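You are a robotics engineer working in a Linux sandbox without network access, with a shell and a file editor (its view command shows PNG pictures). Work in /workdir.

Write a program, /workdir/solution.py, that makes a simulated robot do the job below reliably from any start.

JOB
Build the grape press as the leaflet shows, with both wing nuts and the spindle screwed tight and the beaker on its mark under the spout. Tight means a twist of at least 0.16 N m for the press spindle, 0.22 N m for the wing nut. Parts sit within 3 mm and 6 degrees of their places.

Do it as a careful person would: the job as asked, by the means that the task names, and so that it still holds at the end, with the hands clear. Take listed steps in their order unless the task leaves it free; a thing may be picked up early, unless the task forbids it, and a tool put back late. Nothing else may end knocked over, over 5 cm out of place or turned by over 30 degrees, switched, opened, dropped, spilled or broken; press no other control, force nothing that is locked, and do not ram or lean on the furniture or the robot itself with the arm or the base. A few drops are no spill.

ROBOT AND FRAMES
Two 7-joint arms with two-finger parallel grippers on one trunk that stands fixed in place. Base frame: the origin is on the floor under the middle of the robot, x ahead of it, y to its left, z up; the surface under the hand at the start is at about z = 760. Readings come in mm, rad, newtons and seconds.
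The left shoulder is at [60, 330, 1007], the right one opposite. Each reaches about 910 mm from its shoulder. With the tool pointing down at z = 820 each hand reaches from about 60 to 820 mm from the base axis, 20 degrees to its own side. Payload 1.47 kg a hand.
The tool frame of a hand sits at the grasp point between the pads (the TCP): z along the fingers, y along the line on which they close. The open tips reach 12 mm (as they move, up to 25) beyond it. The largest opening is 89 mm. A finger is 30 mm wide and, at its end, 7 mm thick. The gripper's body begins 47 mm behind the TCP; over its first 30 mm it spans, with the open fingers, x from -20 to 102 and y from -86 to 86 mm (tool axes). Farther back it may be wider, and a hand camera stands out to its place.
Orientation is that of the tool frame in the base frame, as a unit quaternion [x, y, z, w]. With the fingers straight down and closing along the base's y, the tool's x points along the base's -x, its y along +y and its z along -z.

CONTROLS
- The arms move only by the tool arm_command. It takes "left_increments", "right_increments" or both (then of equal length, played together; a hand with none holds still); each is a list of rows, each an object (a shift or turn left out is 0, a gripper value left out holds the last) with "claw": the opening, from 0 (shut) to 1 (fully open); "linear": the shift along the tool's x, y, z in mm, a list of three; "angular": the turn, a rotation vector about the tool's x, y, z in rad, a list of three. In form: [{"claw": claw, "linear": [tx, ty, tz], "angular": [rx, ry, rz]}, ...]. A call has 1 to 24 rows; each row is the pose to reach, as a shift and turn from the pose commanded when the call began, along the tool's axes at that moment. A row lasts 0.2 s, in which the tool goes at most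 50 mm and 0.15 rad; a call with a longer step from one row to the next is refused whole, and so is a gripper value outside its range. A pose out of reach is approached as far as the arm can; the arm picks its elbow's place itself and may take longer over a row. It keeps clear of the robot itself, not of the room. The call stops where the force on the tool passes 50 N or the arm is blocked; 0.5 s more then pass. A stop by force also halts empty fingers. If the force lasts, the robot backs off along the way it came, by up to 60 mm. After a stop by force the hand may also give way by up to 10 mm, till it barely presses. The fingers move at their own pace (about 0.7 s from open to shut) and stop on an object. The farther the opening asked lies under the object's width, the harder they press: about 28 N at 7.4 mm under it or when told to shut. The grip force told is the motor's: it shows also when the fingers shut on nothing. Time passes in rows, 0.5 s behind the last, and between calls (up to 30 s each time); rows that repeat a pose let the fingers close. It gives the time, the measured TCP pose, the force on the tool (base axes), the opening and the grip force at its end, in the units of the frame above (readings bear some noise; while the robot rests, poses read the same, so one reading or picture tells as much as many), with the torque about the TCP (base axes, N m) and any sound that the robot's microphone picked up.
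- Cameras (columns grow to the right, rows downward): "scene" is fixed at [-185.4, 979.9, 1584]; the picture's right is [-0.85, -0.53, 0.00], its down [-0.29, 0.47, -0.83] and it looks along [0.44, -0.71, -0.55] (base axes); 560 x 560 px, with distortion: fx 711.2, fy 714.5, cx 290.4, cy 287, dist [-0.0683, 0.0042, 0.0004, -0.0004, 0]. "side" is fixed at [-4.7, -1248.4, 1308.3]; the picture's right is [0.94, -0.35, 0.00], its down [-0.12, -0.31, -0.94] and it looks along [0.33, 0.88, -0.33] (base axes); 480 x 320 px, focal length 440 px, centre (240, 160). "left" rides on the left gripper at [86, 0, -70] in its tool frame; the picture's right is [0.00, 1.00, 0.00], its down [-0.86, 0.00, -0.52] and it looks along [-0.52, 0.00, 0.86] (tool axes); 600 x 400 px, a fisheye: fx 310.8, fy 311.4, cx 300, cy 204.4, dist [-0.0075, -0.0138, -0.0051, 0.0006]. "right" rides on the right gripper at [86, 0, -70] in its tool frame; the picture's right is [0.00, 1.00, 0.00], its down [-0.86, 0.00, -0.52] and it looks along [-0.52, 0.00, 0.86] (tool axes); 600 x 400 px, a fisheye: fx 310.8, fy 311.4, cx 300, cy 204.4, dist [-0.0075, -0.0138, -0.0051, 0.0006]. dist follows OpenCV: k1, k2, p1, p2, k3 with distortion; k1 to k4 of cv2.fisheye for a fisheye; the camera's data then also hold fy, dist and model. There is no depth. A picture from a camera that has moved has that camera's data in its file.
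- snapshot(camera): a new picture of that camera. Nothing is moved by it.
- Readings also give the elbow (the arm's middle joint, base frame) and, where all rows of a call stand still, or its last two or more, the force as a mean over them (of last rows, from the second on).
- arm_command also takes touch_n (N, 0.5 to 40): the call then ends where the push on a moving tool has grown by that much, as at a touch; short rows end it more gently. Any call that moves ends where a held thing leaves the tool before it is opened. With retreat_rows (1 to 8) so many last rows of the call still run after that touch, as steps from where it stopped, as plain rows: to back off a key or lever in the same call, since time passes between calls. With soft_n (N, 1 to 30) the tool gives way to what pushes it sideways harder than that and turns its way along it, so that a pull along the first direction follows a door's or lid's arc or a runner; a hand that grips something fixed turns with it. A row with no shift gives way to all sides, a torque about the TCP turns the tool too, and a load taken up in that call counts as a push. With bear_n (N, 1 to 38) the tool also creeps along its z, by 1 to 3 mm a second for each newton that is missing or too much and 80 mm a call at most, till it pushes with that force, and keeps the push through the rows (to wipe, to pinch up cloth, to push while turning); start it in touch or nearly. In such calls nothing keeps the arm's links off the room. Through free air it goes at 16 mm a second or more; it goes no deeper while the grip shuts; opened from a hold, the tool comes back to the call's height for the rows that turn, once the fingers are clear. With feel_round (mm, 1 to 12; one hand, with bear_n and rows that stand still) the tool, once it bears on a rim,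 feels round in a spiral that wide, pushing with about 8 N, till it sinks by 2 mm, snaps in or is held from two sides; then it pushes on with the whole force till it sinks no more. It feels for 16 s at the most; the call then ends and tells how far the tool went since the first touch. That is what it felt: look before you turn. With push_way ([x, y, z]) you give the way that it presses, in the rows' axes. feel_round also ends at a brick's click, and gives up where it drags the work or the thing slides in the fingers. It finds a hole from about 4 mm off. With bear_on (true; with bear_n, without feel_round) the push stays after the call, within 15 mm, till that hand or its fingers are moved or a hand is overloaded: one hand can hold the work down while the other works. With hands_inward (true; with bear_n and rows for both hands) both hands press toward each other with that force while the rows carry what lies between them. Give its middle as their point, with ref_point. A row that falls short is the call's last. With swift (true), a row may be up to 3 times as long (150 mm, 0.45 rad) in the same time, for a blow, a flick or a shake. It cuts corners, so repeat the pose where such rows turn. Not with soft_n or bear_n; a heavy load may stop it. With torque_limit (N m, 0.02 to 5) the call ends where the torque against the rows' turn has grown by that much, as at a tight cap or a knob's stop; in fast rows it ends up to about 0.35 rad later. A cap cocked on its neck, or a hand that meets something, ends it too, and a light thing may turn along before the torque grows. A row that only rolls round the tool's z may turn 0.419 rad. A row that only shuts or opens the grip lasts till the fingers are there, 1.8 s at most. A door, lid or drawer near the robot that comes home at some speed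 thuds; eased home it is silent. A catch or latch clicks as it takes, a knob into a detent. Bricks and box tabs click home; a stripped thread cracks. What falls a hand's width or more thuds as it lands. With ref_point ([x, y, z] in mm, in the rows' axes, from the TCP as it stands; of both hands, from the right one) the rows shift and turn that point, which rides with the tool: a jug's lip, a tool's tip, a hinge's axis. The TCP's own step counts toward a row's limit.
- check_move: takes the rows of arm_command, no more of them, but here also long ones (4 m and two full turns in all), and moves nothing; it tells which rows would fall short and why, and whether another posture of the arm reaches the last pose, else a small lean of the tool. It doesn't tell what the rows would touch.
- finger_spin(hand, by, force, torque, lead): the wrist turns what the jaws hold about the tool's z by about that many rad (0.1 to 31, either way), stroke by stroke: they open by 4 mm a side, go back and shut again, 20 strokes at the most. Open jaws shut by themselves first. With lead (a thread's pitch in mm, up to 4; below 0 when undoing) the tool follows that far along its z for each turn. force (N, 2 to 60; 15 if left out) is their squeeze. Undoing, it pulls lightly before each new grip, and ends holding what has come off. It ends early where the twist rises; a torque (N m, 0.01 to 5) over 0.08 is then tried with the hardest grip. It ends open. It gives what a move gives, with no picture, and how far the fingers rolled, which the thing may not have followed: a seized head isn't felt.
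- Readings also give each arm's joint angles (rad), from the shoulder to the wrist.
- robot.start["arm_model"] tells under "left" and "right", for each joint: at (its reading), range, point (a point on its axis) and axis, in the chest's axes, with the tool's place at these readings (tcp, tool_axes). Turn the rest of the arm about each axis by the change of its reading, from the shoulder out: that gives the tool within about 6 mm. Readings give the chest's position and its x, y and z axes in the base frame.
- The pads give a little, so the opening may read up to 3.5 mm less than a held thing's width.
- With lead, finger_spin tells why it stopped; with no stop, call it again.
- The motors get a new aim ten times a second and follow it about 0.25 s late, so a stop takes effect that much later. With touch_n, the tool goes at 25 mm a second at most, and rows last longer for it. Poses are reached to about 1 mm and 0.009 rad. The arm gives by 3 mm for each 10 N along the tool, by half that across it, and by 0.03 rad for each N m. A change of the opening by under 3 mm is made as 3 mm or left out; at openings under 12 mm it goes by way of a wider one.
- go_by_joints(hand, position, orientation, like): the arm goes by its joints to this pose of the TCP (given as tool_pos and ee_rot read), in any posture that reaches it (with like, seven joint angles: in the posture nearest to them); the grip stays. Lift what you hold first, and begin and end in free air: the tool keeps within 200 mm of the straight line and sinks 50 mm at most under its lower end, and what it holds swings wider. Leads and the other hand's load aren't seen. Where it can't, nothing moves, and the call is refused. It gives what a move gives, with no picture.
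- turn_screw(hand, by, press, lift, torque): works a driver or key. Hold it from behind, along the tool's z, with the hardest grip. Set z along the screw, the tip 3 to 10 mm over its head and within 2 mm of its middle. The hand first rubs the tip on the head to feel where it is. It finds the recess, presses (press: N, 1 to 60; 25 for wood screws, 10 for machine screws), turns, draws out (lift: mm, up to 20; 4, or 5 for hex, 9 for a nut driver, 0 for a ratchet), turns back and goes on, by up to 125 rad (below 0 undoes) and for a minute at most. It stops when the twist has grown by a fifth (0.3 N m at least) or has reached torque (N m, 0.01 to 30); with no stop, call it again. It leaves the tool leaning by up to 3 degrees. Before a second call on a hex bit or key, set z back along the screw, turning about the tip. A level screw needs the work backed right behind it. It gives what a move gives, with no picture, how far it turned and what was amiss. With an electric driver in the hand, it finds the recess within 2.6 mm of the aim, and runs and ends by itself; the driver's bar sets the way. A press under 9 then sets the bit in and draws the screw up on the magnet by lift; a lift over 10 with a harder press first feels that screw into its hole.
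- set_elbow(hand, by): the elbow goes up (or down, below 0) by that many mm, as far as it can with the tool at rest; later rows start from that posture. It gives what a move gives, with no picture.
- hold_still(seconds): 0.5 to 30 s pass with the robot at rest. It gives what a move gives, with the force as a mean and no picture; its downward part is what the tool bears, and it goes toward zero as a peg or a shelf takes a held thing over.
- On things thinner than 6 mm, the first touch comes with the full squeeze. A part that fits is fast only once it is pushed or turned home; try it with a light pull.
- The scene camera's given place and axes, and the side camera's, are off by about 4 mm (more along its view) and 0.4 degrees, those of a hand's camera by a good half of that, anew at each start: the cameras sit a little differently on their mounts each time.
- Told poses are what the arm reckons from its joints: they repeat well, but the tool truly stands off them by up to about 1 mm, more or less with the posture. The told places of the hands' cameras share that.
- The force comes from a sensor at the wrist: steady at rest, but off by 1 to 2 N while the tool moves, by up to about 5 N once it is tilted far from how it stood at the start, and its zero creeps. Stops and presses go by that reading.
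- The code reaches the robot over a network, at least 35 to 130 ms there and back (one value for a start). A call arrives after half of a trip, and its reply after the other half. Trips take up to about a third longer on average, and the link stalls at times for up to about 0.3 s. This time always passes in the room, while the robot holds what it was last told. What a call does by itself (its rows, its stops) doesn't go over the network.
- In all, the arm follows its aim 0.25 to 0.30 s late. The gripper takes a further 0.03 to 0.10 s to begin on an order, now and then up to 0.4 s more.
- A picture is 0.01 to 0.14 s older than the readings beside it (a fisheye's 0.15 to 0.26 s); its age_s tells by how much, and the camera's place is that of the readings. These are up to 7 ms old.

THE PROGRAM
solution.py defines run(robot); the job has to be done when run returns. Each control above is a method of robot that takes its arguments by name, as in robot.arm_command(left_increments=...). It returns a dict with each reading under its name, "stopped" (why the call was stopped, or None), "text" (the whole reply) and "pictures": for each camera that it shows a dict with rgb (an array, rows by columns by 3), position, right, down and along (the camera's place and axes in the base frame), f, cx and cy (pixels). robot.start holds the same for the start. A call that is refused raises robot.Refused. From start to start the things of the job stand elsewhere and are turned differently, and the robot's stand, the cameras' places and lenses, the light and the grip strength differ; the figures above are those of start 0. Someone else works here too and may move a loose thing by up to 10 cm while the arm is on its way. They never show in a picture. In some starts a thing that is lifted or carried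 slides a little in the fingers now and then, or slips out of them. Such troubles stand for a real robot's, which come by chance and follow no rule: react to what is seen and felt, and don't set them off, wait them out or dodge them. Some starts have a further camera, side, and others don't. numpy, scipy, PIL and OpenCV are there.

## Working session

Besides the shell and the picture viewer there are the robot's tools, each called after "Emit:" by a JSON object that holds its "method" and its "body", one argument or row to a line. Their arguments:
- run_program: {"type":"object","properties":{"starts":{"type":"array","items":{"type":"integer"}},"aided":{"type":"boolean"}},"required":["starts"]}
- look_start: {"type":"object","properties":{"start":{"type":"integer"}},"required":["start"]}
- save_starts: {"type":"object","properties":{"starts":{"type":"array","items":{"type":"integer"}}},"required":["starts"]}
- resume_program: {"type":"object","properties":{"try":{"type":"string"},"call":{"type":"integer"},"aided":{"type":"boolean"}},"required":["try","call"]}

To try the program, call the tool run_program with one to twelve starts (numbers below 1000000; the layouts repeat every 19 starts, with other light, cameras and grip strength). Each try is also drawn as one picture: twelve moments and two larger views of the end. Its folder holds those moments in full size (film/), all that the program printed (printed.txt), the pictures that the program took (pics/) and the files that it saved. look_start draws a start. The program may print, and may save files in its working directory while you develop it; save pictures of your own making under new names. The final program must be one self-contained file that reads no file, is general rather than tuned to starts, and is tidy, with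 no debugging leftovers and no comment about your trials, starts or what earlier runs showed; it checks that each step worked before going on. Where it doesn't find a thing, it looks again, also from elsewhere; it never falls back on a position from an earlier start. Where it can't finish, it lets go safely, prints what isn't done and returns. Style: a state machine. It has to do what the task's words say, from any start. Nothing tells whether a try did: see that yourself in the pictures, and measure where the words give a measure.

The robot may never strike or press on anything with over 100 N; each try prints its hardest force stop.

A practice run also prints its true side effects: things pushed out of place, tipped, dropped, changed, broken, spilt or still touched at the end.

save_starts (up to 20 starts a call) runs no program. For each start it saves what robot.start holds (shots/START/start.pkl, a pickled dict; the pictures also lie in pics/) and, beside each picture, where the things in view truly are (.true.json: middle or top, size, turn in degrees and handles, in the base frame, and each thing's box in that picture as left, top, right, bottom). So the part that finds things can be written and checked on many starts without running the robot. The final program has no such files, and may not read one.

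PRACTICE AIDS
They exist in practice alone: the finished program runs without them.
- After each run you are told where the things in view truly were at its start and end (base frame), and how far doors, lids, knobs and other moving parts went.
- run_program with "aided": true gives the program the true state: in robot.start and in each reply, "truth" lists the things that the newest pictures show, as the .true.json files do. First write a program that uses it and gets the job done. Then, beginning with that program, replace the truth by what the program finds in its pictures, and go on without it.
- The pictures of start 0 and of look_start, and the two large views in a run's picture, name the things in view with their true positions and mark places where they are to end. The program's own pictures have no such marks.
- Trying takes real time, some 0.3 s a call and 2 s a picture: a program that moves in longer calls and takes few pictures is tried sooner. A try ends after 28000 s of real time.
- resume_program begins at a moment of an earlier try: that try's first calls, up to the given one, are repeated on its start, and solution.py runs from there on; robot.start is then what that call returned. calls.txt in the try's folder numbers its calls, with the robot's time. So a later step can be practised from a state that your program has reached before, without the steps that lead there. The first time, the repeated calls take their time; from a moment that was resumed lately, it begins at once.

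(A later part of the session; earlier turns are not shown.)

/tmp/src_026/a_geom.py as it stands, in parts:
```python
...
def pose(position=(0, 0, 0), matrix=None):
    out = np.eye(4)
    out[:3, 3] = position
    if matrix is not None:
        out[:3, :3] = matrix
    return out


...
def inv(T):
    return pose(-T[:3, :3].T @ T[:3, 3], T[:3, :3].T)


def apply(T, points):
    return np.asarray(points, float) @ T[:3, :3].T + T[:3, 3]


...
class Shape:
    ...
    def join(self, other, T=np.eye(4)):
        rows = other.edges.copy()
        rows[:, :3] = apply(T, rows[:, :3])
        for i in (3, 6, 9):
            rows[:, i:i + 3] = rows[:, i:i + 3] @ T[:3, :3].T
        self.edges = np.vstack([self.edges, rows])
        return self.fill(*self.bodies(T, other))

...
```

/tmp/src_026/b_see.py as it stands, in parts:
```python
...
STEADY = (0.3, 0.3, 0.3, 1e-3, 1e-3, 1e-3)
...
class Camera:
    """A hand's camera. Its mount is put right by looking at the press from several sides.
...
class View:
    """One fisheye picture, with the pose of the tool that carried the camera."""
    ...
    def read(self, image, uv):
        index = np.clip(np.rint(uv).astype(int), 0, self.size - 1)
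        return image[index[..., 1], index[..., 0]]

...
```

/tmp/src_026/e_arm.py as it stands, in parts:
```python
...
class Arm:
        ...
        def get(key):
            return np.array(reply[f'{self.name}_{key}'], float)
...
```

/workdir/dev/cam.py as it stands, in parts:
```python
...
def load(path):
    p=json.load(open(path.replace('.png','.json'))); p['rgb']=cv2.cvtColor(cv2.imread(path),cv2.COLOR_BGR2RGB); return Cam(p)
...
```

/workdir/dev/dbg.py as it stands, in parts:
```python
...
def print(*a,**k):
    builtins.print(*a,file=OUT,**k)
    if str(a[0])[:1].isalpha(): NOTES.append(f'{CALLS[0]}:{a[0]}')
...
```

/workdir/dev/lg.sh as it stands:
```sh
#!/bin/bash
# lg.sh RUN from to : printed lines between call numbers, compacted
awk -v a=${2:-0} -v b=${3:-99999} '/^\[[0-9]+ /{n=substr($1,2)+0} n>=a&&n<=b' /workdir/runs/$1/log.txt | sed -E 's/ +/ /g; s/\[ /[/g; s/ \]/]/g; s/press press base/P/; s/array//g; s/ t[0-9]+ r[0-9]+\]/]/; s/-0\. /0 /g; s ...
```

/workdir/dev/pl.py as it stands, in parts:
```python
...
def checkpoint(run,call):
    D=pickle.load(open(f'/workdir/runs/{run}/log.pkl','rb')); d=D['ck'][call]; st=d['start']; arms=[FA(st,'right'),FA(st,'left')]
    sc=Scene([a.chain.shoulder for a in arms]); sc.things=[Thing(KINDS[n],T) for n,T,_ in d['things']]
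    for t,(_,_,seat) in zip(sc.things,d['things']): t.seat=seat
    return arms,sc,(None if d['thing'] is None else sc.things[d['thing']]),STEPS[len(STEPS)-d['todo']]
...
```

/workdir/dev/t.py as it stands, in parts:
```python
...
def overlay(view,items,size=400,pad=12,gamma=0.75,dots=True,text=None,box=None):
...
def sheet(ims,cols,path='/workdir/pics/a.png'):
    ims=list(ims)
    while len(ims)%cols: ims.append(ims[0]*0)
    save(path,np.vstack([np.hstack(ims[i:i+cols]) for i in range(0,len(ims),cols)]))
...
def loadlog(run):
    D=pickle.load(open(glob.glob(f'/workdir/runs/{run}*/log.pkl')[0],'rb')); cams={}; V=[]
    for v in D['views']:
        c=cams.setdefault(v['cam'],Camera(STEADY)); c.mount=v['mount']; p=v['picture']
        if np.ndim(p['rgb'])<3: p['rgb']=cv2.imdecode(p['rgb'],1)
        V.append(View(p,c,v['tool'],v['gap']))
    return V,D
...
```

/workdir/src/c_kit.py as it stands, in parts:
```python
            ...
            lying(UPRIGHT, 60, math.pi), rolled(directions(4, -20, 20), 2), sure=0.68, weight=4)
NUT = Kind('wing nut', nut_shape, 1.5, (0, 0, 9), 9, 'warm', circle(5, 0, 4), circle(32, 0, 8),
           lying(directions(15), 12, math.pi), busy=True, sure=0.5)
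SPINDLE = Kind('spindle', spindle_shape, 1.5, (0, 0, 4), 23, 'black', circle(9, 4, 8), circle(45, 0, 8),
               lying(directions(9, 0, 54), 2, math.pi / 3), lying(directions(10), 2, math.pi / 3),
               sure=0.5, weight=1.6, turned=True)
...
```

View /workdir/pics/a.png

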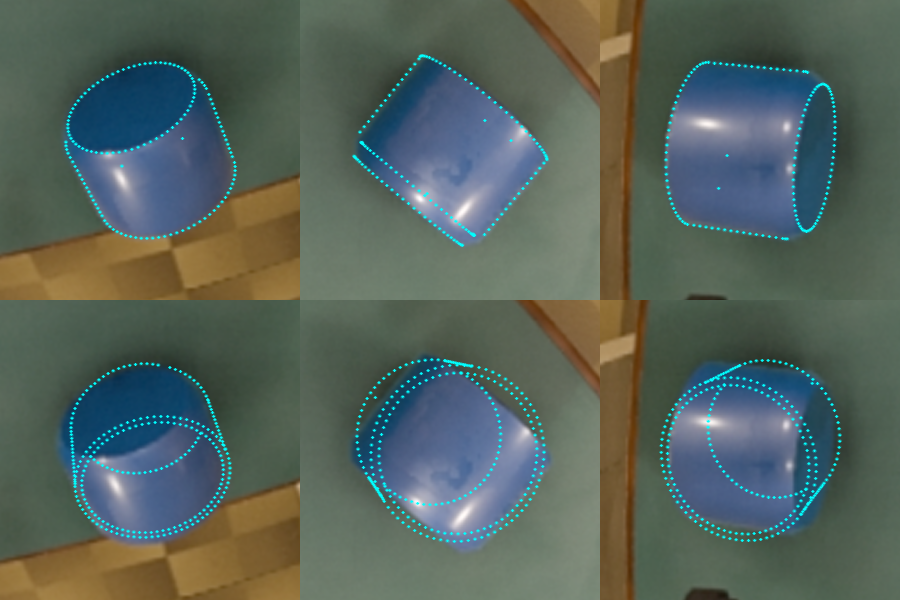

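```bash
cd /workdir; cat > /tmp/w1.py <<'EOF'
exec(open('/workdir/dev/t.py').read())
V,D=loadlog('027_start97')
for c,n,k,r in D['trace']:
    if 533<=c<=546 and r and 'right_tool_pos' in r: print(c,n,np.round(r['right_tool_pos']),np.round(r['right_ee_rot'],2),r['right_finger_gap'],round(r['time'],1),r['stopped'], k.get('position') and np.round(k['position']))
print([(i,v['call']) for i,v in enumerate(D['views']) if 90<i<100])
ims=[V[i].rgb for i in (92,93,94,95,96,len(V)-1)]
sheet(ims,2)
EOF
OPENBLAS_NUM_THREADS=1 python3 /tmp/w1.py
```

```text
534 arm_command [ 399. -513.  821.] [ 0.79 -0.61  0.1   0.03] 31.5 856.0 None None
535 arm_command [ 398. -515.  821.] [ 0.79 -0.61  0.1   0.03] 31.5 856.9 None None
536 arm_command [ 403. -521.  790.] [ 0.79 -0.61  0.1   0.03] 31.5 859.4 None None
537 arm_command [ 402. -520.  789.] [ 0.79 -0.61  0.1   0.03] 31.5 860.6 stopped in row 2 (right hand): the force on the tool changed by as much as was asked; the commanded pose now lies on the row's line, as far along as the tool got None
538 arm_command [ 402. -520.  789.] [ 0.79 -0.61  0.1   0.03] 20.3 861.7 None None
539 arm_command [ 402. -520.  809.] [ 0.79 -0.61  0.1   0.03] 20.3 863.3 None None
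540 arm_command [ 402. -519.  899.] [ 0.79 -0.61  0.1   0.03] 20.3 864.9 None None
541 go_by_joints [ 528. -208.  979.] [ 0.94 -0.33  0.06  0.  ] 20.3 866.6 None [ 529. -209.  979.]
542 go_by_joints [ 340.  140. 1049.] [1. 0. 0. 0.] 0.0 868.5 stopped (right hand): the held thing left the tool; the commanded pose is now the measured one [ 341.  139. 1048.]
543 arm_command [ 340.  139. 1050.] [1. 0. 0. 0.] 31.8 869.8 None None
544 arm_command [ 339.  140. 1099.] [1. 0. 0. 0.] 31.8 871.0 None None
545 go_by_joints [339. 140. 909.] [ 0.79 -0.61  0.1   0.07] 31.8 873.6 None [339. 140. 909.]
546 arm_command [339. 140. 909.] [ 0.79 -0.61  0.1   0.07] 88.9 875.1 None None
[(91, 528), (92, 533), (93, 548), (94, 551), (95, 554), (96, 557), (97, 561), (98, 565), (99, 568)]
```

View /workdir/pics/a.png

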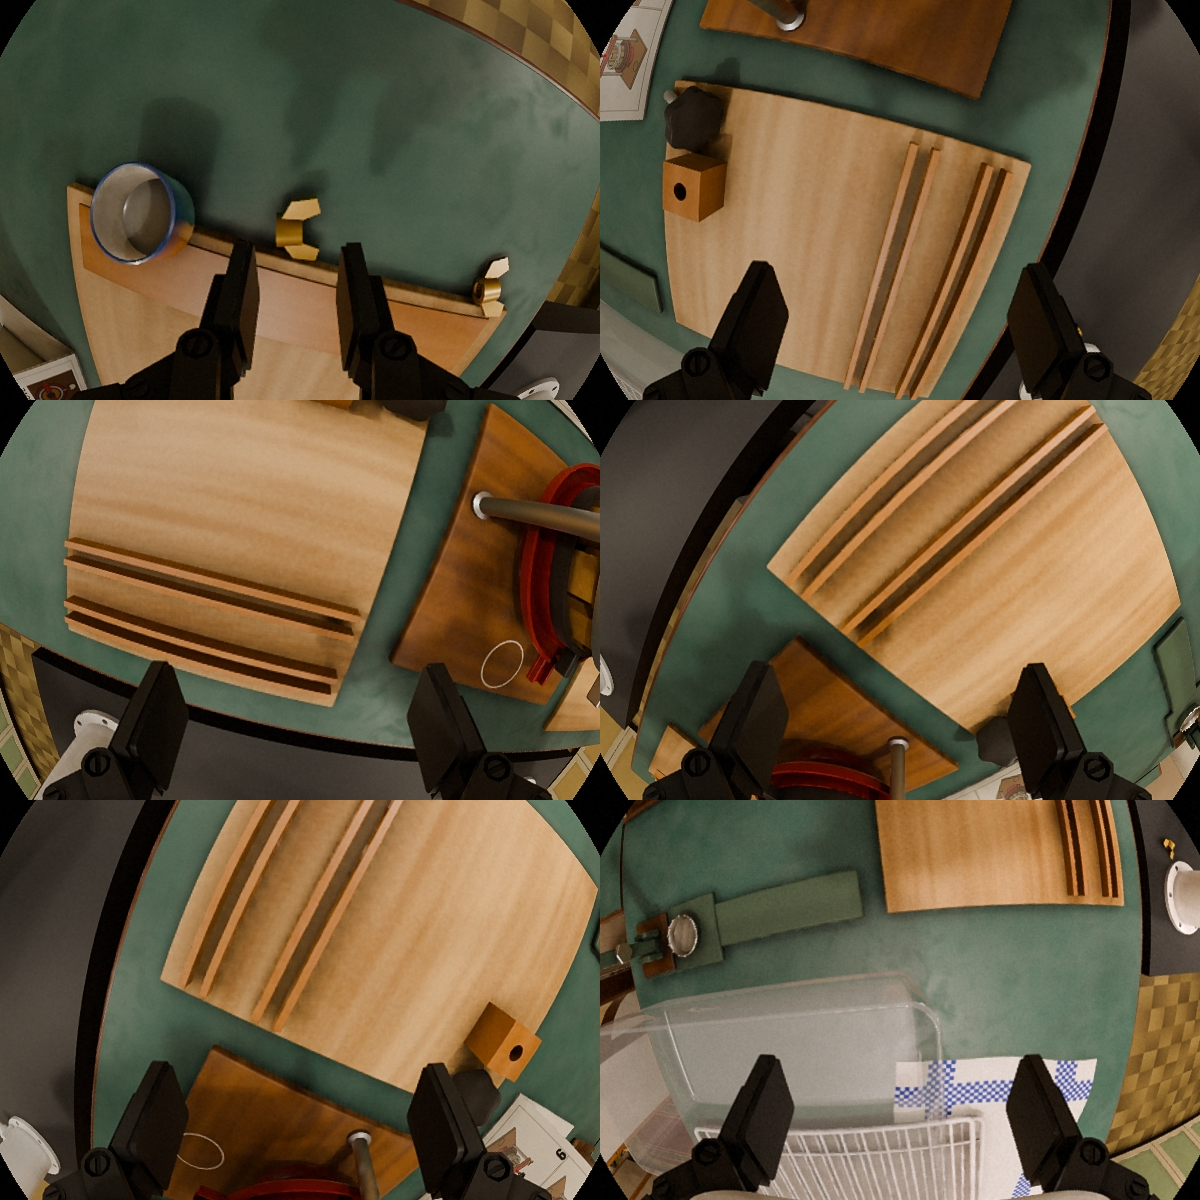

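```bash
cd /workdir; cat > dev/grips.py <<'EOF'
import re,glob,sys,collections
rows=[]
for d in sorted(sum([glob.glob(f'/workdir/runs/{p}*') for p in sys.argv[1].split(',')],[])):
    try: L=open(d+'/log.txt').read().split('\n')
    except: continue
    kind=None; cur=None; state=None
    for l in L:
        m=re.match(r'\[(\d+) t(\d+) r\d+\] (\w+)',l)
        if m: call,state=int(m.group(1)),m.group(3)
        if '===' in l: kind=l.split('===')[1].strip().split(' ',1)[1]
        m=re.match(r'    (left|right) w(\d+) c([\d.]+)/([\d.]+) (\d+)>(\d+) (\w+)',l)
        if m: cur=dict(run=d[14:17]+'/'+d.split('start')[1],call=call,kind=kind,w=int(m.group(2)),cost=float(m.group(4)),lean=m.group(5)+'>'+m.group(6),to=m.group(7),gap=None,out='ok'); rows.append(cur)
        if cur is None: continue
        if l.startswith('    shut') and state=='grasp': cur['gap']=float(l.split()[1])
        if l.startswith('DROP'): cur['out']='inj'
        if re.match(r'[a-z]',l) and ': ' in l and cur['out']=='ok' and state in('approach','grasp','transport','align','seat','check'): cur['out']=state+':'+l.split(': ')[1][-22:]
        if state=='next_step': cur=None
if __name__=='__main__':
    C=collections.defaultdict(collections.Counter)
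    for r in rows:
        if r['gap'] is not None and r['out']!='inj': C[r['kind'],r['w']][r['out']]+=1
    for k in sorted(C): print(k,dict(C[k]))
    if len(sys.argv)>2:
        for r in rows:
            if r['kind']==sys.argv[2] and r['gap'] is not None and r['out'] not in('inj',) and (r['w']!=40 or r['out']!='ok'): print(*r.values(),end=' | ')
EOF
python3 dev/grips.py 021,022,023,025,026,027 'wing nut' | sed 's/wing nut //g'
```

```text
('beaker', 48) {'ok': 37, 'transport:was stopped on its way': 1}
('lower hoop', 7) {'ok': 43, 'transport:was stopped on its way': 1, 'grasp:ingers did not take it': 10, 'check:it does not sit right': 1}
('plunger', 24) {'ok': 43, 'transport:was stopped on its way': 2}
('spindle', 16) {'ok': 4}
('spindle', 52) {'ok': 36, 'transport:was stopped on its way': 1, 'check:it does not sit right': 2}
('stave', 9) {'ok': 501, 'transport:was stopped on its way': 4, 'seat:it does not go in': 1, 'check:it does not sit right': 2}
('stave', 28) {'ok': 6}
('top ring', 7) {'ok': 40, 'check:it does not sit right': 1, 'transport:was stopped on its way': 2, 'grasp:t has left the fingers': 1}
('wing nut', 17) {'ok': 3}
('wing nut', 22) {'grasp:t has left the fingers': 3, 'ok': 50, 'align:t has left the fingers': 2, 'seat:t has left the fingers': 1, 'transport:was stopped on its way': 3, 'grasp:ingers did not take it': 1}
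('wing nut', 39) {'ok': 1}
('wing nut', 40) {'ok': 101, 'transport:was stopped on its way': 2, 'grasp:ingers did not take it': 10, 'seat:t has left the fingers': 3}
('yoke', 30) {'ok': 43, 'transport:was stopped on its way': 1}
('yoke', 70) {'ok': 2}
021/19 423 22 0.18 3>0 PERCH 22.0 grasp:t has left the fingers | 021/21 450 22 0.03 12>0 PERCH 19.9 ok | 021/21 484 40 0.03 27>75 final 39.7 transport:was stopped on its way | 021/21 508 22 0.18 8>15 PERCH 22.1 ok | 021/21 637 22 0.51 18>0 PERCH 22.1 align:t has left the fingers | 021/22 485 22 0.26 20>0 PERCH 22.0 ok | 021/23 515 22 0.51 20>0 PERCH 22.1 ok | 021/24 409 40 0.3 0>0 final 4.0 grasp:ingers did not take it | 021/24 524 22 0.07 25>30 PERCH 18.4 ok | 021/26 403 40 0.18 4>90 final 25.6 grasp:ingers did not take it | 021/26 427 40 0.18 5>15 PERCH 26.0 grasp:ingers did not take it | 021/26 448 40 0.53 4>15 PERCH 24.8 grasp:ingers did not take it | 021/26 478 40 0.27 4>15 PERCH 24.4 grasp:ingers did not take it | 021/26 499 17 0.08 33>45 final 17.2 ok | 021/26 612 40 0.42 20>21 PERCH 16.4 grasp:ingers did not take it | 021/27 492 40 0.93 11>90 final 25.7 grasp:ingers did not take it | 021/27 513 40 0.14 12>90 final 24.8 grasp:ingers did not take it | 021/27 535 40 0.35 11>90 final 25.1 grasp:ingers did not take it | 021/27 565 22 0.23 3>15 PERCH 22.3 ok | 021/29 390 40 0.51 6>15 PERCH 24.3 grasp:ingers did not take it | 021/29 505 40 0.14 2>15 PERCH 39.2 seat:t has left the fingers | 021/29 560 22 0.05 30>0 PERCH 22.1 ok | 021/30 517 22 0.15 14>0 PERCH 22.1 ok | 023/31 400 22 0.51 19>0 PERCH 21.8 ok | 023/31 575 22 0.51 17>0 PERCH 21.8 ok | 023/32 511 22 0.51 15>0 PERCH 22.1 ok | 023/33 492 22 0.6 30>15 PERCH 22.0 align:t has left the fingers | 023/34 489 22 0.51 16>0 PERCH 22.0 ok | 023/37 381 22 0.51 16>0 PERCH 22.0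 ok | 023/37 530 22 0.26 15>0 PERCH 22.0 ok | 023/43 422 17 0.17 0>0 final 17.1 ok | 023/43 513 22 0.07 26>30 PERCH 21.7 ok | 023/45 450 22 0.02 5>15 PERCH 21.9 ok | 023/45 653 22 0.07 36>45 PERCH 21.9 ok | 023/45 686 40 0.03 14>90 final 40.0 transport:was stopped on its way | 023/46 397 22 0.26 15>0 PERCH 22.1 ok | 023/46 550 22 0.82 15>0 PERCH 21.6 ok | 023/48 390 22 0.02 6>15 PERCH 21.6 ok | 023/48 577 22 0.51 16>0 PERCH 21.6 ok | 023/58 402 22 0.05 15>30 PERCH 18.4 ok | 023/58 540 22 0.51 19>0 PERCH 22.0 ok | 026/70 808 22 0.02 5>15 PERCH 20.3 ok | 026/70 848 22 0.15 15>0 PERCH 22.1 ok | 026/80 686 22 0.26 14>0 PERCH 22.0 ok | 026/81 781 22 0.26 16>0 PERCH 22.0 seat:t has left the fingers | 026/82 811 22 0.15 16>0 PERCH 22.1 ok | 026/82 945 22 0.36 5>15 PERCH 22.1 grasp:t has left the fingers | 026/84 625 22 0.15 18>0 PERCH 22.1 transport:was stopped on its way | 026/84 666 22 0.26 15>0 PERCH 22.1 ok | 026/85 956 22 0.15 22>0 PERCH 21.6 ok | 026/86 856 22 0.02 7>15 PERCH 21.6 ok | 026/87 842 22 0.15 10>0 PERCH 22.0 transport:was stopped on its way | 026/87 878 40 0.88 7>90 final 40.0 seat:t has left the fingers | 026/87 941 17 0.04 16>15 final 18.0 ok | 026/88 447 22 0.51 20>0 PERCH 22.0 ok | 026/88 631 39 0.94 0>0 PERCH 16.7 ok | 027/100 502 22 0.07 25>30 PERCH 21.6 ok | 027/101 421 22 0.15 16>0 PERCH 22.1 ok | 027/101 555 22 0.36 5>15 PERCH 22.1 ok | 027/102 433 22 0.02 5>15 PERCH 21.6 ok | 027/102 593 40 0.33 22>15 PERCH 40.0 seat:t has left the fingers | 027/103 544 22 0.26 15>0 PERCH 21.7 ok | 027/104 444 22 0.26 16>0 PERCH 22.0 ok | 027/104 575 22 0.09 16>30 PERCH 21.6 ok | 027/105 402 22 0.02 7>15 PERCH 20.7 ok | 027/105 562 22 0.26 16>0 PERCH 22.0 ok | 027/106 719 22 0.26 15>0 PERCH 22.0 ok | 027/95 406 22 0.31 3>0 PERCH 22.0 ok | 027/95 628 22 0.51 22>0 PERCH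 22.0 ok | 027/96 391 22 0.05 15>30 PERCH 18.4 ok | 027/96 562 22 0.51 19>0 PERCH 22.0 grasp:t has left the fingers | 027/96 587 22 0.12 3>15 PERCH 15.1 grasp:ingers did not take it | 027/96 644 22 0.51 16>0 PERCH 21.6 ok | 027/97 528 22 0.03 12>0 PERCH 20.3 transport:was stopped on its way | 027/97 696 22 0.51 18>0 PERCH 22.0 ok | 027/98 393 22 0.15 19>0 PERCH 22.1 ok | 027/98 524 22 0.51 18>0 PERCH 22.1 ok | 027/99 398 22 0.51 16>0 PERCH 21.9 ok | 027/99 537 22 0.51 20>0 PERCH 21.9 ok | 
```

```bash
cd /workdir; bash dev/lg.sh 027_start106 440 585 | cut -c1-420; echo; echo 95; bash dev/lg.sh 027_start95 760 870 | cut -c1-600;  echo 96; bash dev/lg.sh 027_start96 774 925 | cut -c1-600
```

```text
[440] seated 
[440] next_step === 13 yoke
[440] plan  | right w30 c0.80/0.41 15>15 final [473. 126. 779.]
[440] approach  | rec yoke v[74] m0.91 e225 d[0.4 -0.8 -0.2 0 0 -0.]
[448] grasp  | feel free [0.3 0.4 2.] F[-2.4 0 4.] | shut 30.1 F[-2.5 0.8 4.3]
[452] transport  | ! 453 ['stopped in row 4 (right hand): the held thing left the tool; the commanded pose is now the measured one'] |yoke, transport: the right arm was stopped on its way
[453] recover 
[455] find  | rec yoke v[75, 76, 77] m0.92 e1047 d[-2.4 0.1 -0.4 0 0.6 0.2]
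[465] plan  | right w30 c1.14/0.23 0>0 final [471. 125. 779.]
[465] approach  | rec yoke v[78] m0.75 e153 d[-0.2 0.3 -0.1 0 0 -0.]
[469] grasp  | feel touch [-0.3 -0.1 3.2] F[-0.6 0 0.7] |yoke, grasp: the fingers met something
[472] recover 
[474] find  | rec yoke v[79, 80, 81] m0.95 e1090 d[0 -0.2 -0.5 -0.1 0.1 0.]
[485] plan  | left w30 c1.18/0.23 0>0 final [471. 125. 779.]
[485] approach  | rec yoke v[82] m0.82 e226 d[-0.1 -0.6 -0.5 0 0. 0.]
[492] grasp  | feel touch [0.3 -0.1 3.9] F[0.6 0.1 0.5] |yoke, grasp: the fingers met something
[495] recover 
[497] find_press_again  | P v[83, 84, 85] m0.72 e4049 d[-0.5 0.2 0.1 0 0.1 -0.2]
[510] find  | rec yoke v[86, 87, 88] m0.96 e1164 d[0.2 0.6 0 -0.1 0.2 -0.1]
[519] plan  | left w30 c1.35/0.24 15>15 final [471. 125. 779.]
[519] approach  | rec yoke v[89] m0.67 e129 d[-0.1 -0.1 0.1 0 0 0.]
[526] grasp  | feel touch [-0.7 1.1 4.] F[0.6 0.1 0.6] |yoke, grasp: the fingers met something
[529] recover 
[531] find  | rec yoke v[90, 91, 92] m0.85 e916 d[0.1 0.1 -0.9 -0.2 -0.1 0.2]
[542] plan  | left w30 c1.51/0.24 15>15 final [471. 125. 779.]
[542] approach  | rec yoke v[93] m0.79 e199 d[0.1 -0.8 -0.4 0 0 -0.]
[546] grasp  | feel touch [0. 1.1 4.6] F[0.3 -0.2 0.7] |yoke, grasp: the fingers met something
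[549] recover 
[551] find  | rec yoke v[94, 95, 96] m0.86 e921 d[-0.4 0.8 -0.7 0 0.8 -0.]
[562] plan  | right w30 c1.78/0.63 15>15 final [471. 125. 779.]
[562] approach  | rec yoke v[97] m0.89 e256 d[0.4 -0.5 0 0 0 -0.]
[569] grasp  | feel free [0.5 -0.2 0.4] F[-0.3 -0.1 -0.3] | shut 30.1 F[-0.9 -0.6 -0.3]
[573] transport 
[576] align  | hand yoke v98 m0.79 d[-0.1 0.1 0.2 -0.1 -0.5 0.1] | P v[98] m0.82 e736 d[-0.3 0 0 0 0 -0.1]
[578] seat  | feel free [0.4 0.3 2.2] F[-1.6 -0.6 3.1]
[582] release 
[584] check  | P v[99] m0.74 e822 d[-0.3 -0.2 0 0 0 0.] | rec yoke v[99] m0.84 e214 d[-0.1 -0.2 -0.1 0 0.3 -0.] | off [0.3 0.2 -0.2 0.4 0.2 0.]

95

[760] next_step === 16 spindle
[760] plan  | left w52 c0.85/0.18 24>45 final [541. 242. 797.]
[760] approach  | rec spindle v[102] m0.68 e50 d[1. 0.1 -0.2 0 0 0.]
[764] grasp  | feel free [-0.1 0.3 -0.2] F[0.9 -0.2 0.7] | shut 51.3 F[0.7 0.2 0.9]
[769] transport 
[772] align  | hand spindle v103 m0.79 d[-0.1 0.2 1.4 2.9 5.2 -1.9] | P v[103] m0.65 e391 d[0.3 0 -0.7 0 0 -0.2]
[774] seat  | feel touch [0.1 -0.1 28.2] F[1.4 -0.7 1.3] | feel touch [-0.1 -0.2 28.1] F[1.4 -0.8 1.5] | feel touch [-0.2 -1. 28.1] F[1.4 -0.5 1.1] | feel touch [0.1 -0.1 28.1] F[1.2 -0.2 1.6] | feel touch [0.4 -0.6 28.3] F[2.1 -0.5 1.2] | feel touch [-0.1 -0.1 28.3] F[1.7 -0.2 1.6] | feel touch [0 -0.3 28.1] F[1.5 -0.3 1.4] | feel touch [-0.1 -0.1 27.9] F[1.3 -0.3 0.9] | feel touch [0.5 -0.4 27.9] F[1.4 -0.3 1.2] | feel touch [-0.1 0 27.7] F[1.5 -0.3 1.2] | feel touch [-0.6 0 27.3] F[1.6 -0.1 0.4] | feel touch [-0.3 0.3 27.1] F[1.4 0.2 1.2] | feel touch [0.1 -0.4 26.7] F[1.9 -0.1 -0.3] | feel
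[821] release 
[823] check  | P v[104] m0.64 e819 d[-0.8 -0.7 0.4 0 0 0.3] | rec spindle v[104] m0.18 e-32 d[0.5 0.2 0 -0.2 0.3 -1.4] | P v[105, 106, 107] m0.70 e3399 d[-0.5 -0.4 -0.2 0 0 -0.] | rec spindle v[105, 106, 107] m0.23 e-85 d[-0.7 0.7 -2. 0.2 0.3 -2.4] |spindle, check: it does not sit right
[835] recover 
[835] find  | tray moved [-2.6 0.3 -0.1 0 0 -0.6] | rec spindle v[108, 109, 110] m0.33 e-34 d[1.5 -3.9 -1.8 -7.7 1.5 -1.5] | closely spindle v[108, 109, 110] 15.9s (0.77, 204, ([417.8, -29.5, 975.3]), ([-0.22, -0.91, 0.35])) | rec spindle v[111, 112, 113] m0.74 e242 d[-0.3 0 -0.1 -0.9 -1.8 0.3]
[853] plan  | right w52 c0.54/0.05 39>30 final [418. -30. 976.]
[853] approach  | rec spindle v[114] m0.81 e67 d[0.9 2.3 -0.5 0 0. -0.]
[860] grasp  | feel free [0.3 0.4 0.6] F[0.5 1.4 -0.4] | shut 51.7 F[0.5 1.2 -0.3]
[865] transport 
[867] align  | hand spindle v115 m0.74 d[0.4 0 -0.2 -0.3 -0.2 0.5] | P v[115] m0.61 e538 d[-0.2 -0.3 0.1 0 0 0.6]
[869] seat  | feel free [0.1 0.2 0.3] F[2.1 2.2 0.6]
96

[774] next_step === 16 spindle
[774] plan  | left w52 c2.02/0.47 22>75 final [543. 60. 795.]
[774] approach  | rec spindle v[107] m0.47 e16 d[0.6 0.5 0.1 0 0 0.]
[780] grasp  | feel free [0.1 -0.4 -0.5] F[-1.4 0.2 0.1] | shut 51.5 F[-3.9 1.2 0.6]
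[785] transport 
[789] align  | hand spindle v108 m0.65 d[-1.2 0 -0.5 0.4 -0.1 -0.8] | P v[108] m0.69 e191 d[-0.3 -0.5 0.1 0 0 0.5]
[791] seat  | feel touch [0.4 -0.4 27.4] F[-1.9 2.4 -1.] | feel touch [0.1 0.3 27.4] F[-1.7 2.7 -0.7] | feel touch [0. 0.5 27.] F[-1.8 2.2 -1.] | feel touch [0. 0.1 27.] F[-2.3 2.3 -0.3] | feel touch [0.4 0.8 26.8] F[-2. 2.6 -1.2] | feel touch [0. 0 26.8] F[-2.1 3. -0.7] | feel touch [1.1 0 27.] F[-2.3 2.5 -0.7] | feel touch [-0.1 0 26.9] F[-1.3 2.5 0.] | feel touch [0.5 0.6 27.] F[-1.8 2.4 -0.6] | feel touch [0.1 0.2 27.] F[-1.4 2.7 -0.4] | feel touch [0.1 0.4 27.3] F[-1.9 2.4 -0.7] | feel touch [0.1 0.2 27.2] F[-1.5 2.6 -0.3] | feel touch [-0.3 -0.5 27.3] F[-1.9 2.8 -1.] | feel touch [0.1 0.
[872] release 
[874] check  | P v[109] m0.59 e388 d[0.5 0.9 -0.3 0 0 -0.3] | rec spindle v[109] m0.24 e-24 d[0.1 -0.1 0 0.1 -0.8 -2.9] | P v[110, 111] m0.64 e1862 d[0 -0.5 -0.1 0 0 0.1] | rec spindle v[110, 111] m0.33 e-21 d[1. -0.9 -0.2 0.3 0.3 3.8] |spindle, check: it does not sit right
[885] recover 
[885] find  | tray moved [3. -0.2 -0.1 0 0 -0.] | rec spindle v[112, 113, 114] m0.49 e48 d[-0.3 -3. -0.6 -4.5 13. 6.4] | closely spindle v[112, 113, 114] 17.3s (0.73, 172, ([496.9, -130.2, 972.1]), ([0.73, 0.24, 0.64])) | rec spindle v[115, 116, 117] m0.75 e215 d[0. -0.1 0 0 -0.3 -0.2]
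[907] plan  | right w52 c0.30/0.05 21>30 final [497. -130. 974.]
[907] approach  | rec spindle v[118] m0.77 e62 d[0.7 0.2 -0.4 0 0 0.]
[911] grasp  | feel free [0.5 0 -0.6] F[-0.3 -0.1 0.8] | shut 51.5 F[-0.3 -0.2 0.4]
[916] transport 
[918] align  | hand spindle v119 m0.77 d[-0.7 0.1 1.4 0.1 -0.9 -0.2] | P v[119] m0.71 e820 d[-0.5 1. 0.1 0.1 0 -0.2]
[920] seat  | feel touch [0.1 0.2 1.3] F[-0.4 -0.1 0.3]
[923] release 
[925] check  | P v[120] m0.69 e1118 d[-0.1 1. 0 0.1 0 0.] | rec spindle v[120] m0.88 e79 d[0. -0.2 1. 0 0 -0.] | off [0. 0.1 0 -0.1 0.1 0.]
```

```bash
cd /workdir; cat dev/fits.py; cat > /tmp/w2.py <<'EOF'
exec(open('/workdir/dev/pl.py').read())
ims=[]
for run,vs in (('027_start95',(102,103,104)),('027_start96',(107,108,109))):
    V,D=loadlog(run)
    for n in vs:
        f=[x for x in D['fits'] if x[2]==[n] and x[1]=='spindle'][0]
        ims.append(overlay(V[n],[(SPINDLE.rough,f[4])],420,45 if n!=vs[1] else 70,text=f'{run} {n} {f[0]}'))
sheet(ims,3)
EOF
OPENBLAS_NUM_THREADS=1 python3 /tmp/w2.py; bash dev/lg.sh 027_start95 774 820 >/dev/null; grep -A45 '^\[774' runs/027_start95/log.txt | tail -32 | sed -E 's/ +/ /g' | tr '\n' '|' | cut -c1-1700
```

```text
# usage: fits.py RUNDIR view[,view..] [size] : overlays of logged fits (cyan = result)
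exec(open('/workdir/dev/t.py').read())
KINDS={k.name:k for k in (PRESS,LEAFLET,RACK,MAT,STAVE,YOKE,PLUNGER,SPINDLE,RING,HOOP,BEAKER,NUT)}
V,D=loadlog(sys.argv[1]); ims=[]; size=int(sys.argv[3]) if len(sys.argv)>3 else 450
for tok in sys.argv[2].split(','):
    full=tok.endswith('f'); n=int(tok.rstrip('f'))
    fs=[f for f in D['fits'] if n in f[2] and (full or f[1] not in('press base','leaflet','rack tray','mat tray'))]
    items=[(KINDS[f[1]].shape,f[4]) for f in fs]
    if full or not items: ims.append(overlay(V[n],[],size,box=(100,0,500,400),text=tok))
    else: ims.append(overlay(V[n],items,size,pad=25,text=tok+' '+fs[0][0]))
sheet(ims,min(len(ims),1800//size))
 feel touch [ 0.6 0.8 26. ] F[ 1.8 -0.2 -0.4]| feel touch [-0.2 0.1 25.1] F[1.5 0.1 0.7]| feel touch [ 0. -0.1 24.2] F[ 1.6 0. -0.2]| feel touch [ 0.3 -0.5 23.3] F[ 1.6 0.2 -0.1]| feel touch [-0.3 0.3 22.6] F[ 1.6 0.3 -0.2]| feel touch [-0.1 0.2 21.7] F[ 1.9 0.1 -0.4]| feel touch [ 0.4 0. 20.6] F[ 1.6 0.4 -0.2]| feel touch [-0.4 0.2 19.2] F[1.8 0.3 0. ]| feel touch [-0.5 -0.6 18.2] F[ 1.8 0.2 -0.1]| feel free [0.4 0.8 0.7] F[ 1.7 -1. 2.3]|[821 t1319 r1299] release |[823 t1321 r1301] check | press press base v[104] m0.64 e819 d[-0.8 -0.7 0.4 -0. 0. 0.3]| rec spindle v[104] m0.18 e-32 d[ 0.5 0.2 0. -0.2 0.3 -1.4]| press press base v[105, 106, 107] m0.70 e3399 d[-0.5 -0.4 -0.2 -0. 0. -0. ]| rec spindle v[105, 106, 107] m0.23 e-85 d[-0.7 0.7 -2. 0.2 0.3 -2.4]|spindle, check: it does not sit right|[835 t1335 r1310] recover |[835 t1335 r1310] find | tray moved [-2.6 0.3 -0.1 -0. -0. -0.6]| rec spindle v[108, 109, 110] m0.33 e-34 d[ 1.5 -3.9 -1.8 -7.7 1.5 -1.5]| closely spindle v[108, 109, 110] 15.9s (0.77, 204, array([417.8, -29.5, 975.3]), array([-0.22, -0.91, 0.35]))| rec spindle v[111, 112, 113] m0.74 e242 d[-0.3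 -0. -0.1 -0.9 -1.8 0.3]|[853 t1374 r1347] plan | right w52 c0.54/0.05 39>30 final [418. -30. 976.]|[853 t1374 r1347] approach | rec spindle v[114] m0.81 e67 d[ 0.9 2.3 -0.5 0. 0. -0. ]|[860 t1385 r1354] grasp | feel free [0.3 0.4 0.6] F[ 0.5 1.4 -0.4]| shut 51.7 F[ 0.5 1.2 -0.3]|[865 t1393 r1361] transport |[867 t1397 r1364] align |
```

View /workdir/pics/a.png

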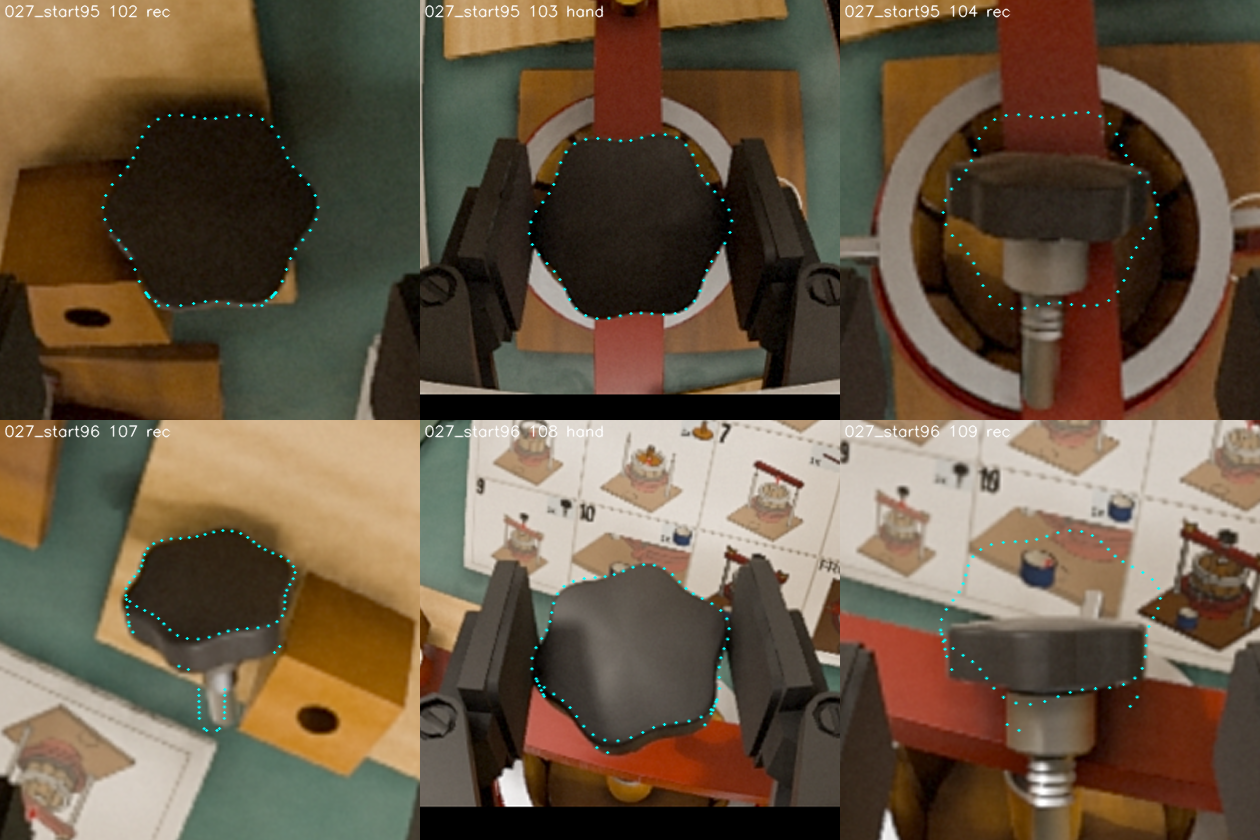

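```bash
cd /workdir; cat > dev/seats.py <<'EOF'
import re,glob,sys,collections
C=collections.defaultdict(collections.Counter); S=[]
for d in sorted(sum([glob.glob(f'/workdir/runs/{p}*') for p in sys.argv[1].split(',')],[])):
    kind=state=None; n=0; first=None
    for l in open(d+'/log.txt'):
        m=re.match(r'\[(\d+) t(\d+) r\d+\] (\w+)',l)
        if m:
            if state=='seat':
                C[kind,to][n]+=1
                if (len(sys.argv)>2 and kind==sys.argv[2]) or n>2: S.append(f'{d[14:17]}/{d.split("start")[1]} {call} {kind} {plan} {hand} n{n} h{first}')
            call,state=int(m.group(1)),m.group(3); n=0; first=None
        if '===' in l: kind=l.split('===')[1].strip().split(' ',1)[1]
        m=re.match(r'    (left|right) w(\d+) c([\d.]+)/([\d.]+) (\d+)>(\d+) (\w+)',l)
        if m: plan=f'w{m.group(2)} {m.group(5)}>{m.group(6)}{m.group(7)[0]}'; to=m.group(7)[0]
        if l.startswith('    hand'): hand=re.sub(r'\s+',' ',l[l.index(' m0'):]).replace('[ ','[').strip()
        if l.startswith('    feel') and state=='seat':
            n+=1; first=first or l[l.index('[')+1:l.index(']')].split()[2]
for k in sorted(C): print(k,dict(sorted(C[k].items())))
print('\n'.join(S))
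EOF
python3 dev/seats.py 023,026,027 spindle
```

```text
('beaker', 'P') {1: 2}
('beaker', 'f') {1: 21, 2: 5}
('lower hoop', 'P') {1: 1}
('lower hoop', 'f') {1: 30, 2: 3}
('plunger', 'f') {1: 9, 2: 24}
('spindle', 'f') {1: 26, 2: 2, 3: 2, 5: 1, 23: 1, 33: 1}
('stave', 'P') {1: 9, 2: 2, 5: 1}
('stave', 'f') {1: 328, 2: 9, 3: 2, 5: 1}
('top ring', 'f') {1: 31}
('wing nut', 'P') {1: 51, 2: 14}
('wing nut', 'f') {1: 42, 2: 12, 3: 4, 4: 3, 7: 1, 8: 2}
('yoke', 'P') {1: 2}
('yoke', 'f') {1: 32, 7: 1}
023/31 659 wing nut w40 49>45f m0.64 d[0.1 -0. 0.3 0.2 1.1 -0.2] n4 h9.4
023/31 765 spindle w52 4>75f m0.57 d[0.1 -0. -0.3 -0. 1.4 0.1] n5 h27.9
023/32 88 stave w9 0>0f m0.65 d[-0.1 0.2 -0.2 -0. -0. -0.2] n5 h16.3
023/32 655 spindle w52 17>45f m0.72 d[-1. -0. 1.2 0.6 -0.2 -0.7] n1 h1.6
023/33 667 spindle w16 25>90f m0.59 d[-0. -0.9 0.8 0.2 0.3 0.3] n1 h2.6
023/34 644 spindle w16 20>90f m0.68 d[0.3 -1.5 1.1 1.4 3.2 -0.3] n1 h1.8
023/35 664 spindle w52 28>45f m0.82 d[0.4 -0. 0.7 0.1 -0.3 -0. ] n1 h1.
023/37 429 wing nut w40 33>60f m0.77 d[-0.5 0. 0.2 -0.6 -0.1 0.9] n3 h9.1
023/37 685 spindle w52 10>60f m0.69 d[0.1 0. 0.3 0.7 0.3 -0.4] n1 h2.6
023/43 705 spindle w52 15>45f m0.73 d[0.4 -0.1 -0.2 -0.1 0.6 0.2] n1 h1.8
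023/45 530 wing nut w40 49>45f m0.80 d[-0.8 0.2 1.2 -0.4 2. 0.3] n8 h8.
023/46 702 spindle w52 15>75f m0.55 d[-0.9 0.2 0.3 -0.4 -0.9 1.1] n1 h0.9
023/48 725 spindle w52 16>60f m0.63 d[0.4 0.4 0.8 -0.7 -0.5 1.4] n2 h26.6
023/58 702 spindle w52 20>75f m0.66 d[-0.6 0. -0.6 0.6 -0.3 -0.9] n3 h27.9
026/70 164 stave w9 0>0f m0.66 d[0.4 0.2 -0. -0.1 0.4 0.2] n3 h16.
026/70 1016 wing nut w40 0>0f m0.75 d[-0.8 0.2 1. -0. -0.8 -0.1] n8 h7.4
026/70 1167 spindle w52 35>30f m0.75 d[0. 0.1 -0.8 0. 0.5 -0.1] n1 h2.6
026/80 895 spindle w52 29>30f m0.75 d[-0.7 -0.1 1.5 0.6 -0.5 -0.4] n1 h0.9
026/81 1004 spindle w52 14>45f m0.79 d[0.5 -0. 0.3 -0.2 0.1 0.3] n1 h2.1
026/82 780 yoke w30 0>0f m0.82 d[-0.4 0.1 0.6 -0. -0.3 0.2] n7 h23.1
026/82 1182 spindle w52 18>60f m0.69 d[-0.2 0.1 0.3 -0.5 -0. 0.7] n1 h3.
026/83 875 spindle w52 18>75f m0.56 d[0.7 0. -0.3 -0.2 1. 0.7] n2 h26.3
026/84 1008 spindle w52 10>90f m0.81 d[-0.6 0.1 -0. 0. 0.4 0.4] n1 h1.1
026/85 395 stave w28 33>30P m0.69 d[-18. 0.1 12.8 -0. -12.1 0.1] n5 h17.4
026/85 1147 spindle w16 33>90f m0.69 d[0.1 -0.8 1.5 0.4 -0.5 0.1] n1 h2.1
026/86 942 wing nut w40 33>60f m0.65 d[-0.5 -0. 0.8 0.1 -0.6 -0.2] n4 h9.4
026/86 1054 spindle w52 17>60f m0.68 d[-0.2 0.2 0.5 -0.8 -0.7 1.3] n1 h-0.4
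026/87 901 wing nut w40 7>90f m0.50 d[2.1 -0.3 -1.9 -4.3 7.9 2.1] n3 h6.2
026/87 954 wing nut w17 16>15f m0.64 d[-0.1 0.1 -0.1 -0.7 -0.1 0.6] n7 h7.4
026/87 1095 spindle w52 24>45f m0.75 d[-0.1 -0.2 1.1 -0.3 0.4 0.2] n1 h1.2
026/88 790 spindle w52 4>75f m0.57 d[2. 0. 0.1 0. 1. -0. ] n1 h-0.8
027/100 654 spindle w52 20>45f m0.62 d[0. 0.2 0.3 -1.5 -0.7 1.3] n1 h3.3
027/101 743 spindle w52 29>30f m0.68 d[-0.2 0.1 0.3 -0.1 0.9 0. ] n1 h2.9
027/102 831 spindle w52 17>60f m0.63 d[0.2 -0. 0.2 -0. -0.5 0.1] n1 h0.8
027/103 594 wing nut w40 35>60f m0.74 d[0.8 -1.2 -2. -0.3 2.6 4.4] n3 h4.5
027/103 700 spindle w52 10>90f m0.72 d[-0.2 0. 0.2 0.2 0.9 1.3] n1 h0.4
027/104 805 spindle w52 28>45f m0.72 d[-0.4 0.1 0.8 -0.2 -0.1 0.2] n1 h0.3
027/105 711 spindle w52 16>60f m0.67 d[0.3 0.3 0.5 -1.1 -0.2 1.7] n1 h1.1
027/106 866 spindle w52 25>45f m0.79 d[-0.9 -0.3 2.5 -4. 2.4 3.4] n3 h26.5
027/95 774 spindle w52 24>45f m0.79 d[-0.1 0.2 1.4 2.9 5.2 -1.9] n23 h28.2
027/95 869 spindle w52 39>30f m0.74 d[0.4 0. -0.2 -0.3 -0.2 0.5] n1 h0.3
027/96 791 spindle w52 22>75f m0.65 d[-1.2 -0. -0.5 0.4 -0.1 -0.8] n33 h27.4
027/96 920 spindle w52 21>30f m0.77 d[-0.7 0.1 1.4 0.1 -0.9 -0.2] n1 h1.3
027/97 219 stave w9 0>0f m0.66 d[0.3 0.4 10.3 -0.4 0.2 -0.1] n3 h14.4
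027/97 744 wing nut w40 34>60f m0.75 d[-0.3 0.1 0.2 -0.1 -0.5 0. ] n4 h8.
027/98 691 spindle w52 25>45f m0.74 d[-0.2 -0.1 0.2 0.6 -0.5 -0.6] n1 h2.9
027/99 446 wing nut w40 35>60f m0.67 d[-0.4 -0.6 -2.4 -0.2 1.9 2.6] n3 h9.5
027/99 690 spindle w52 29>30f m0.75 d[0.1 0.1 0.5 0.4 0.1 -0.5] n1 h1.4
```

```bash
cd /workdir; cat > /tmp/w3.py <<'EOF'
exec(open('/workdir/dev/pl.py').read())
ims=[]
for run,miss in (('023_start31',5),('023_start48',2),('023_start58',3),('026_start83',2),('027_start106',3),('023_start32',1),('023_start37',1),('023_start46',1),('026_start84',1),('026_start88',1),('027_start100',1),('027_start101',1),('027_start102',1),('027_start103',1),('027_start104',1),('027_start105',1),('027_start98',1),('027_start99',1)):
    D=pickle.load(open(f'/workdir/runs/{run}/log.pkl','rb'))
    f=[x for x in D['fits'] if x[0]=='hand' and x[1]=='spindle'][-1]; v=D['views'][f[2][0]]; c=Camera(STEADY); c.mount=v['mount']
    V=View(dict(v['picture'],rgb=cv2.imdecode(v['picture']['rgb'],1)),c,v['tool'],v['gap'])
    e=apply(inv(f[4]),V.pose[:3,3])
    ims.append(overlay(V,[(SPINDLE.rough,f[4])],280,20,text=f'{run[2:].replace("_start","/")} n{miss} a{math.degrees(math.acos(e[2]/np.linalg.norm(e))):.0f}'))
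sheet(ims,6)
EOF
OPENBLAS_NUM_THREADS=1 python3 /tmp/w3.py
```

```text
(no output)
```

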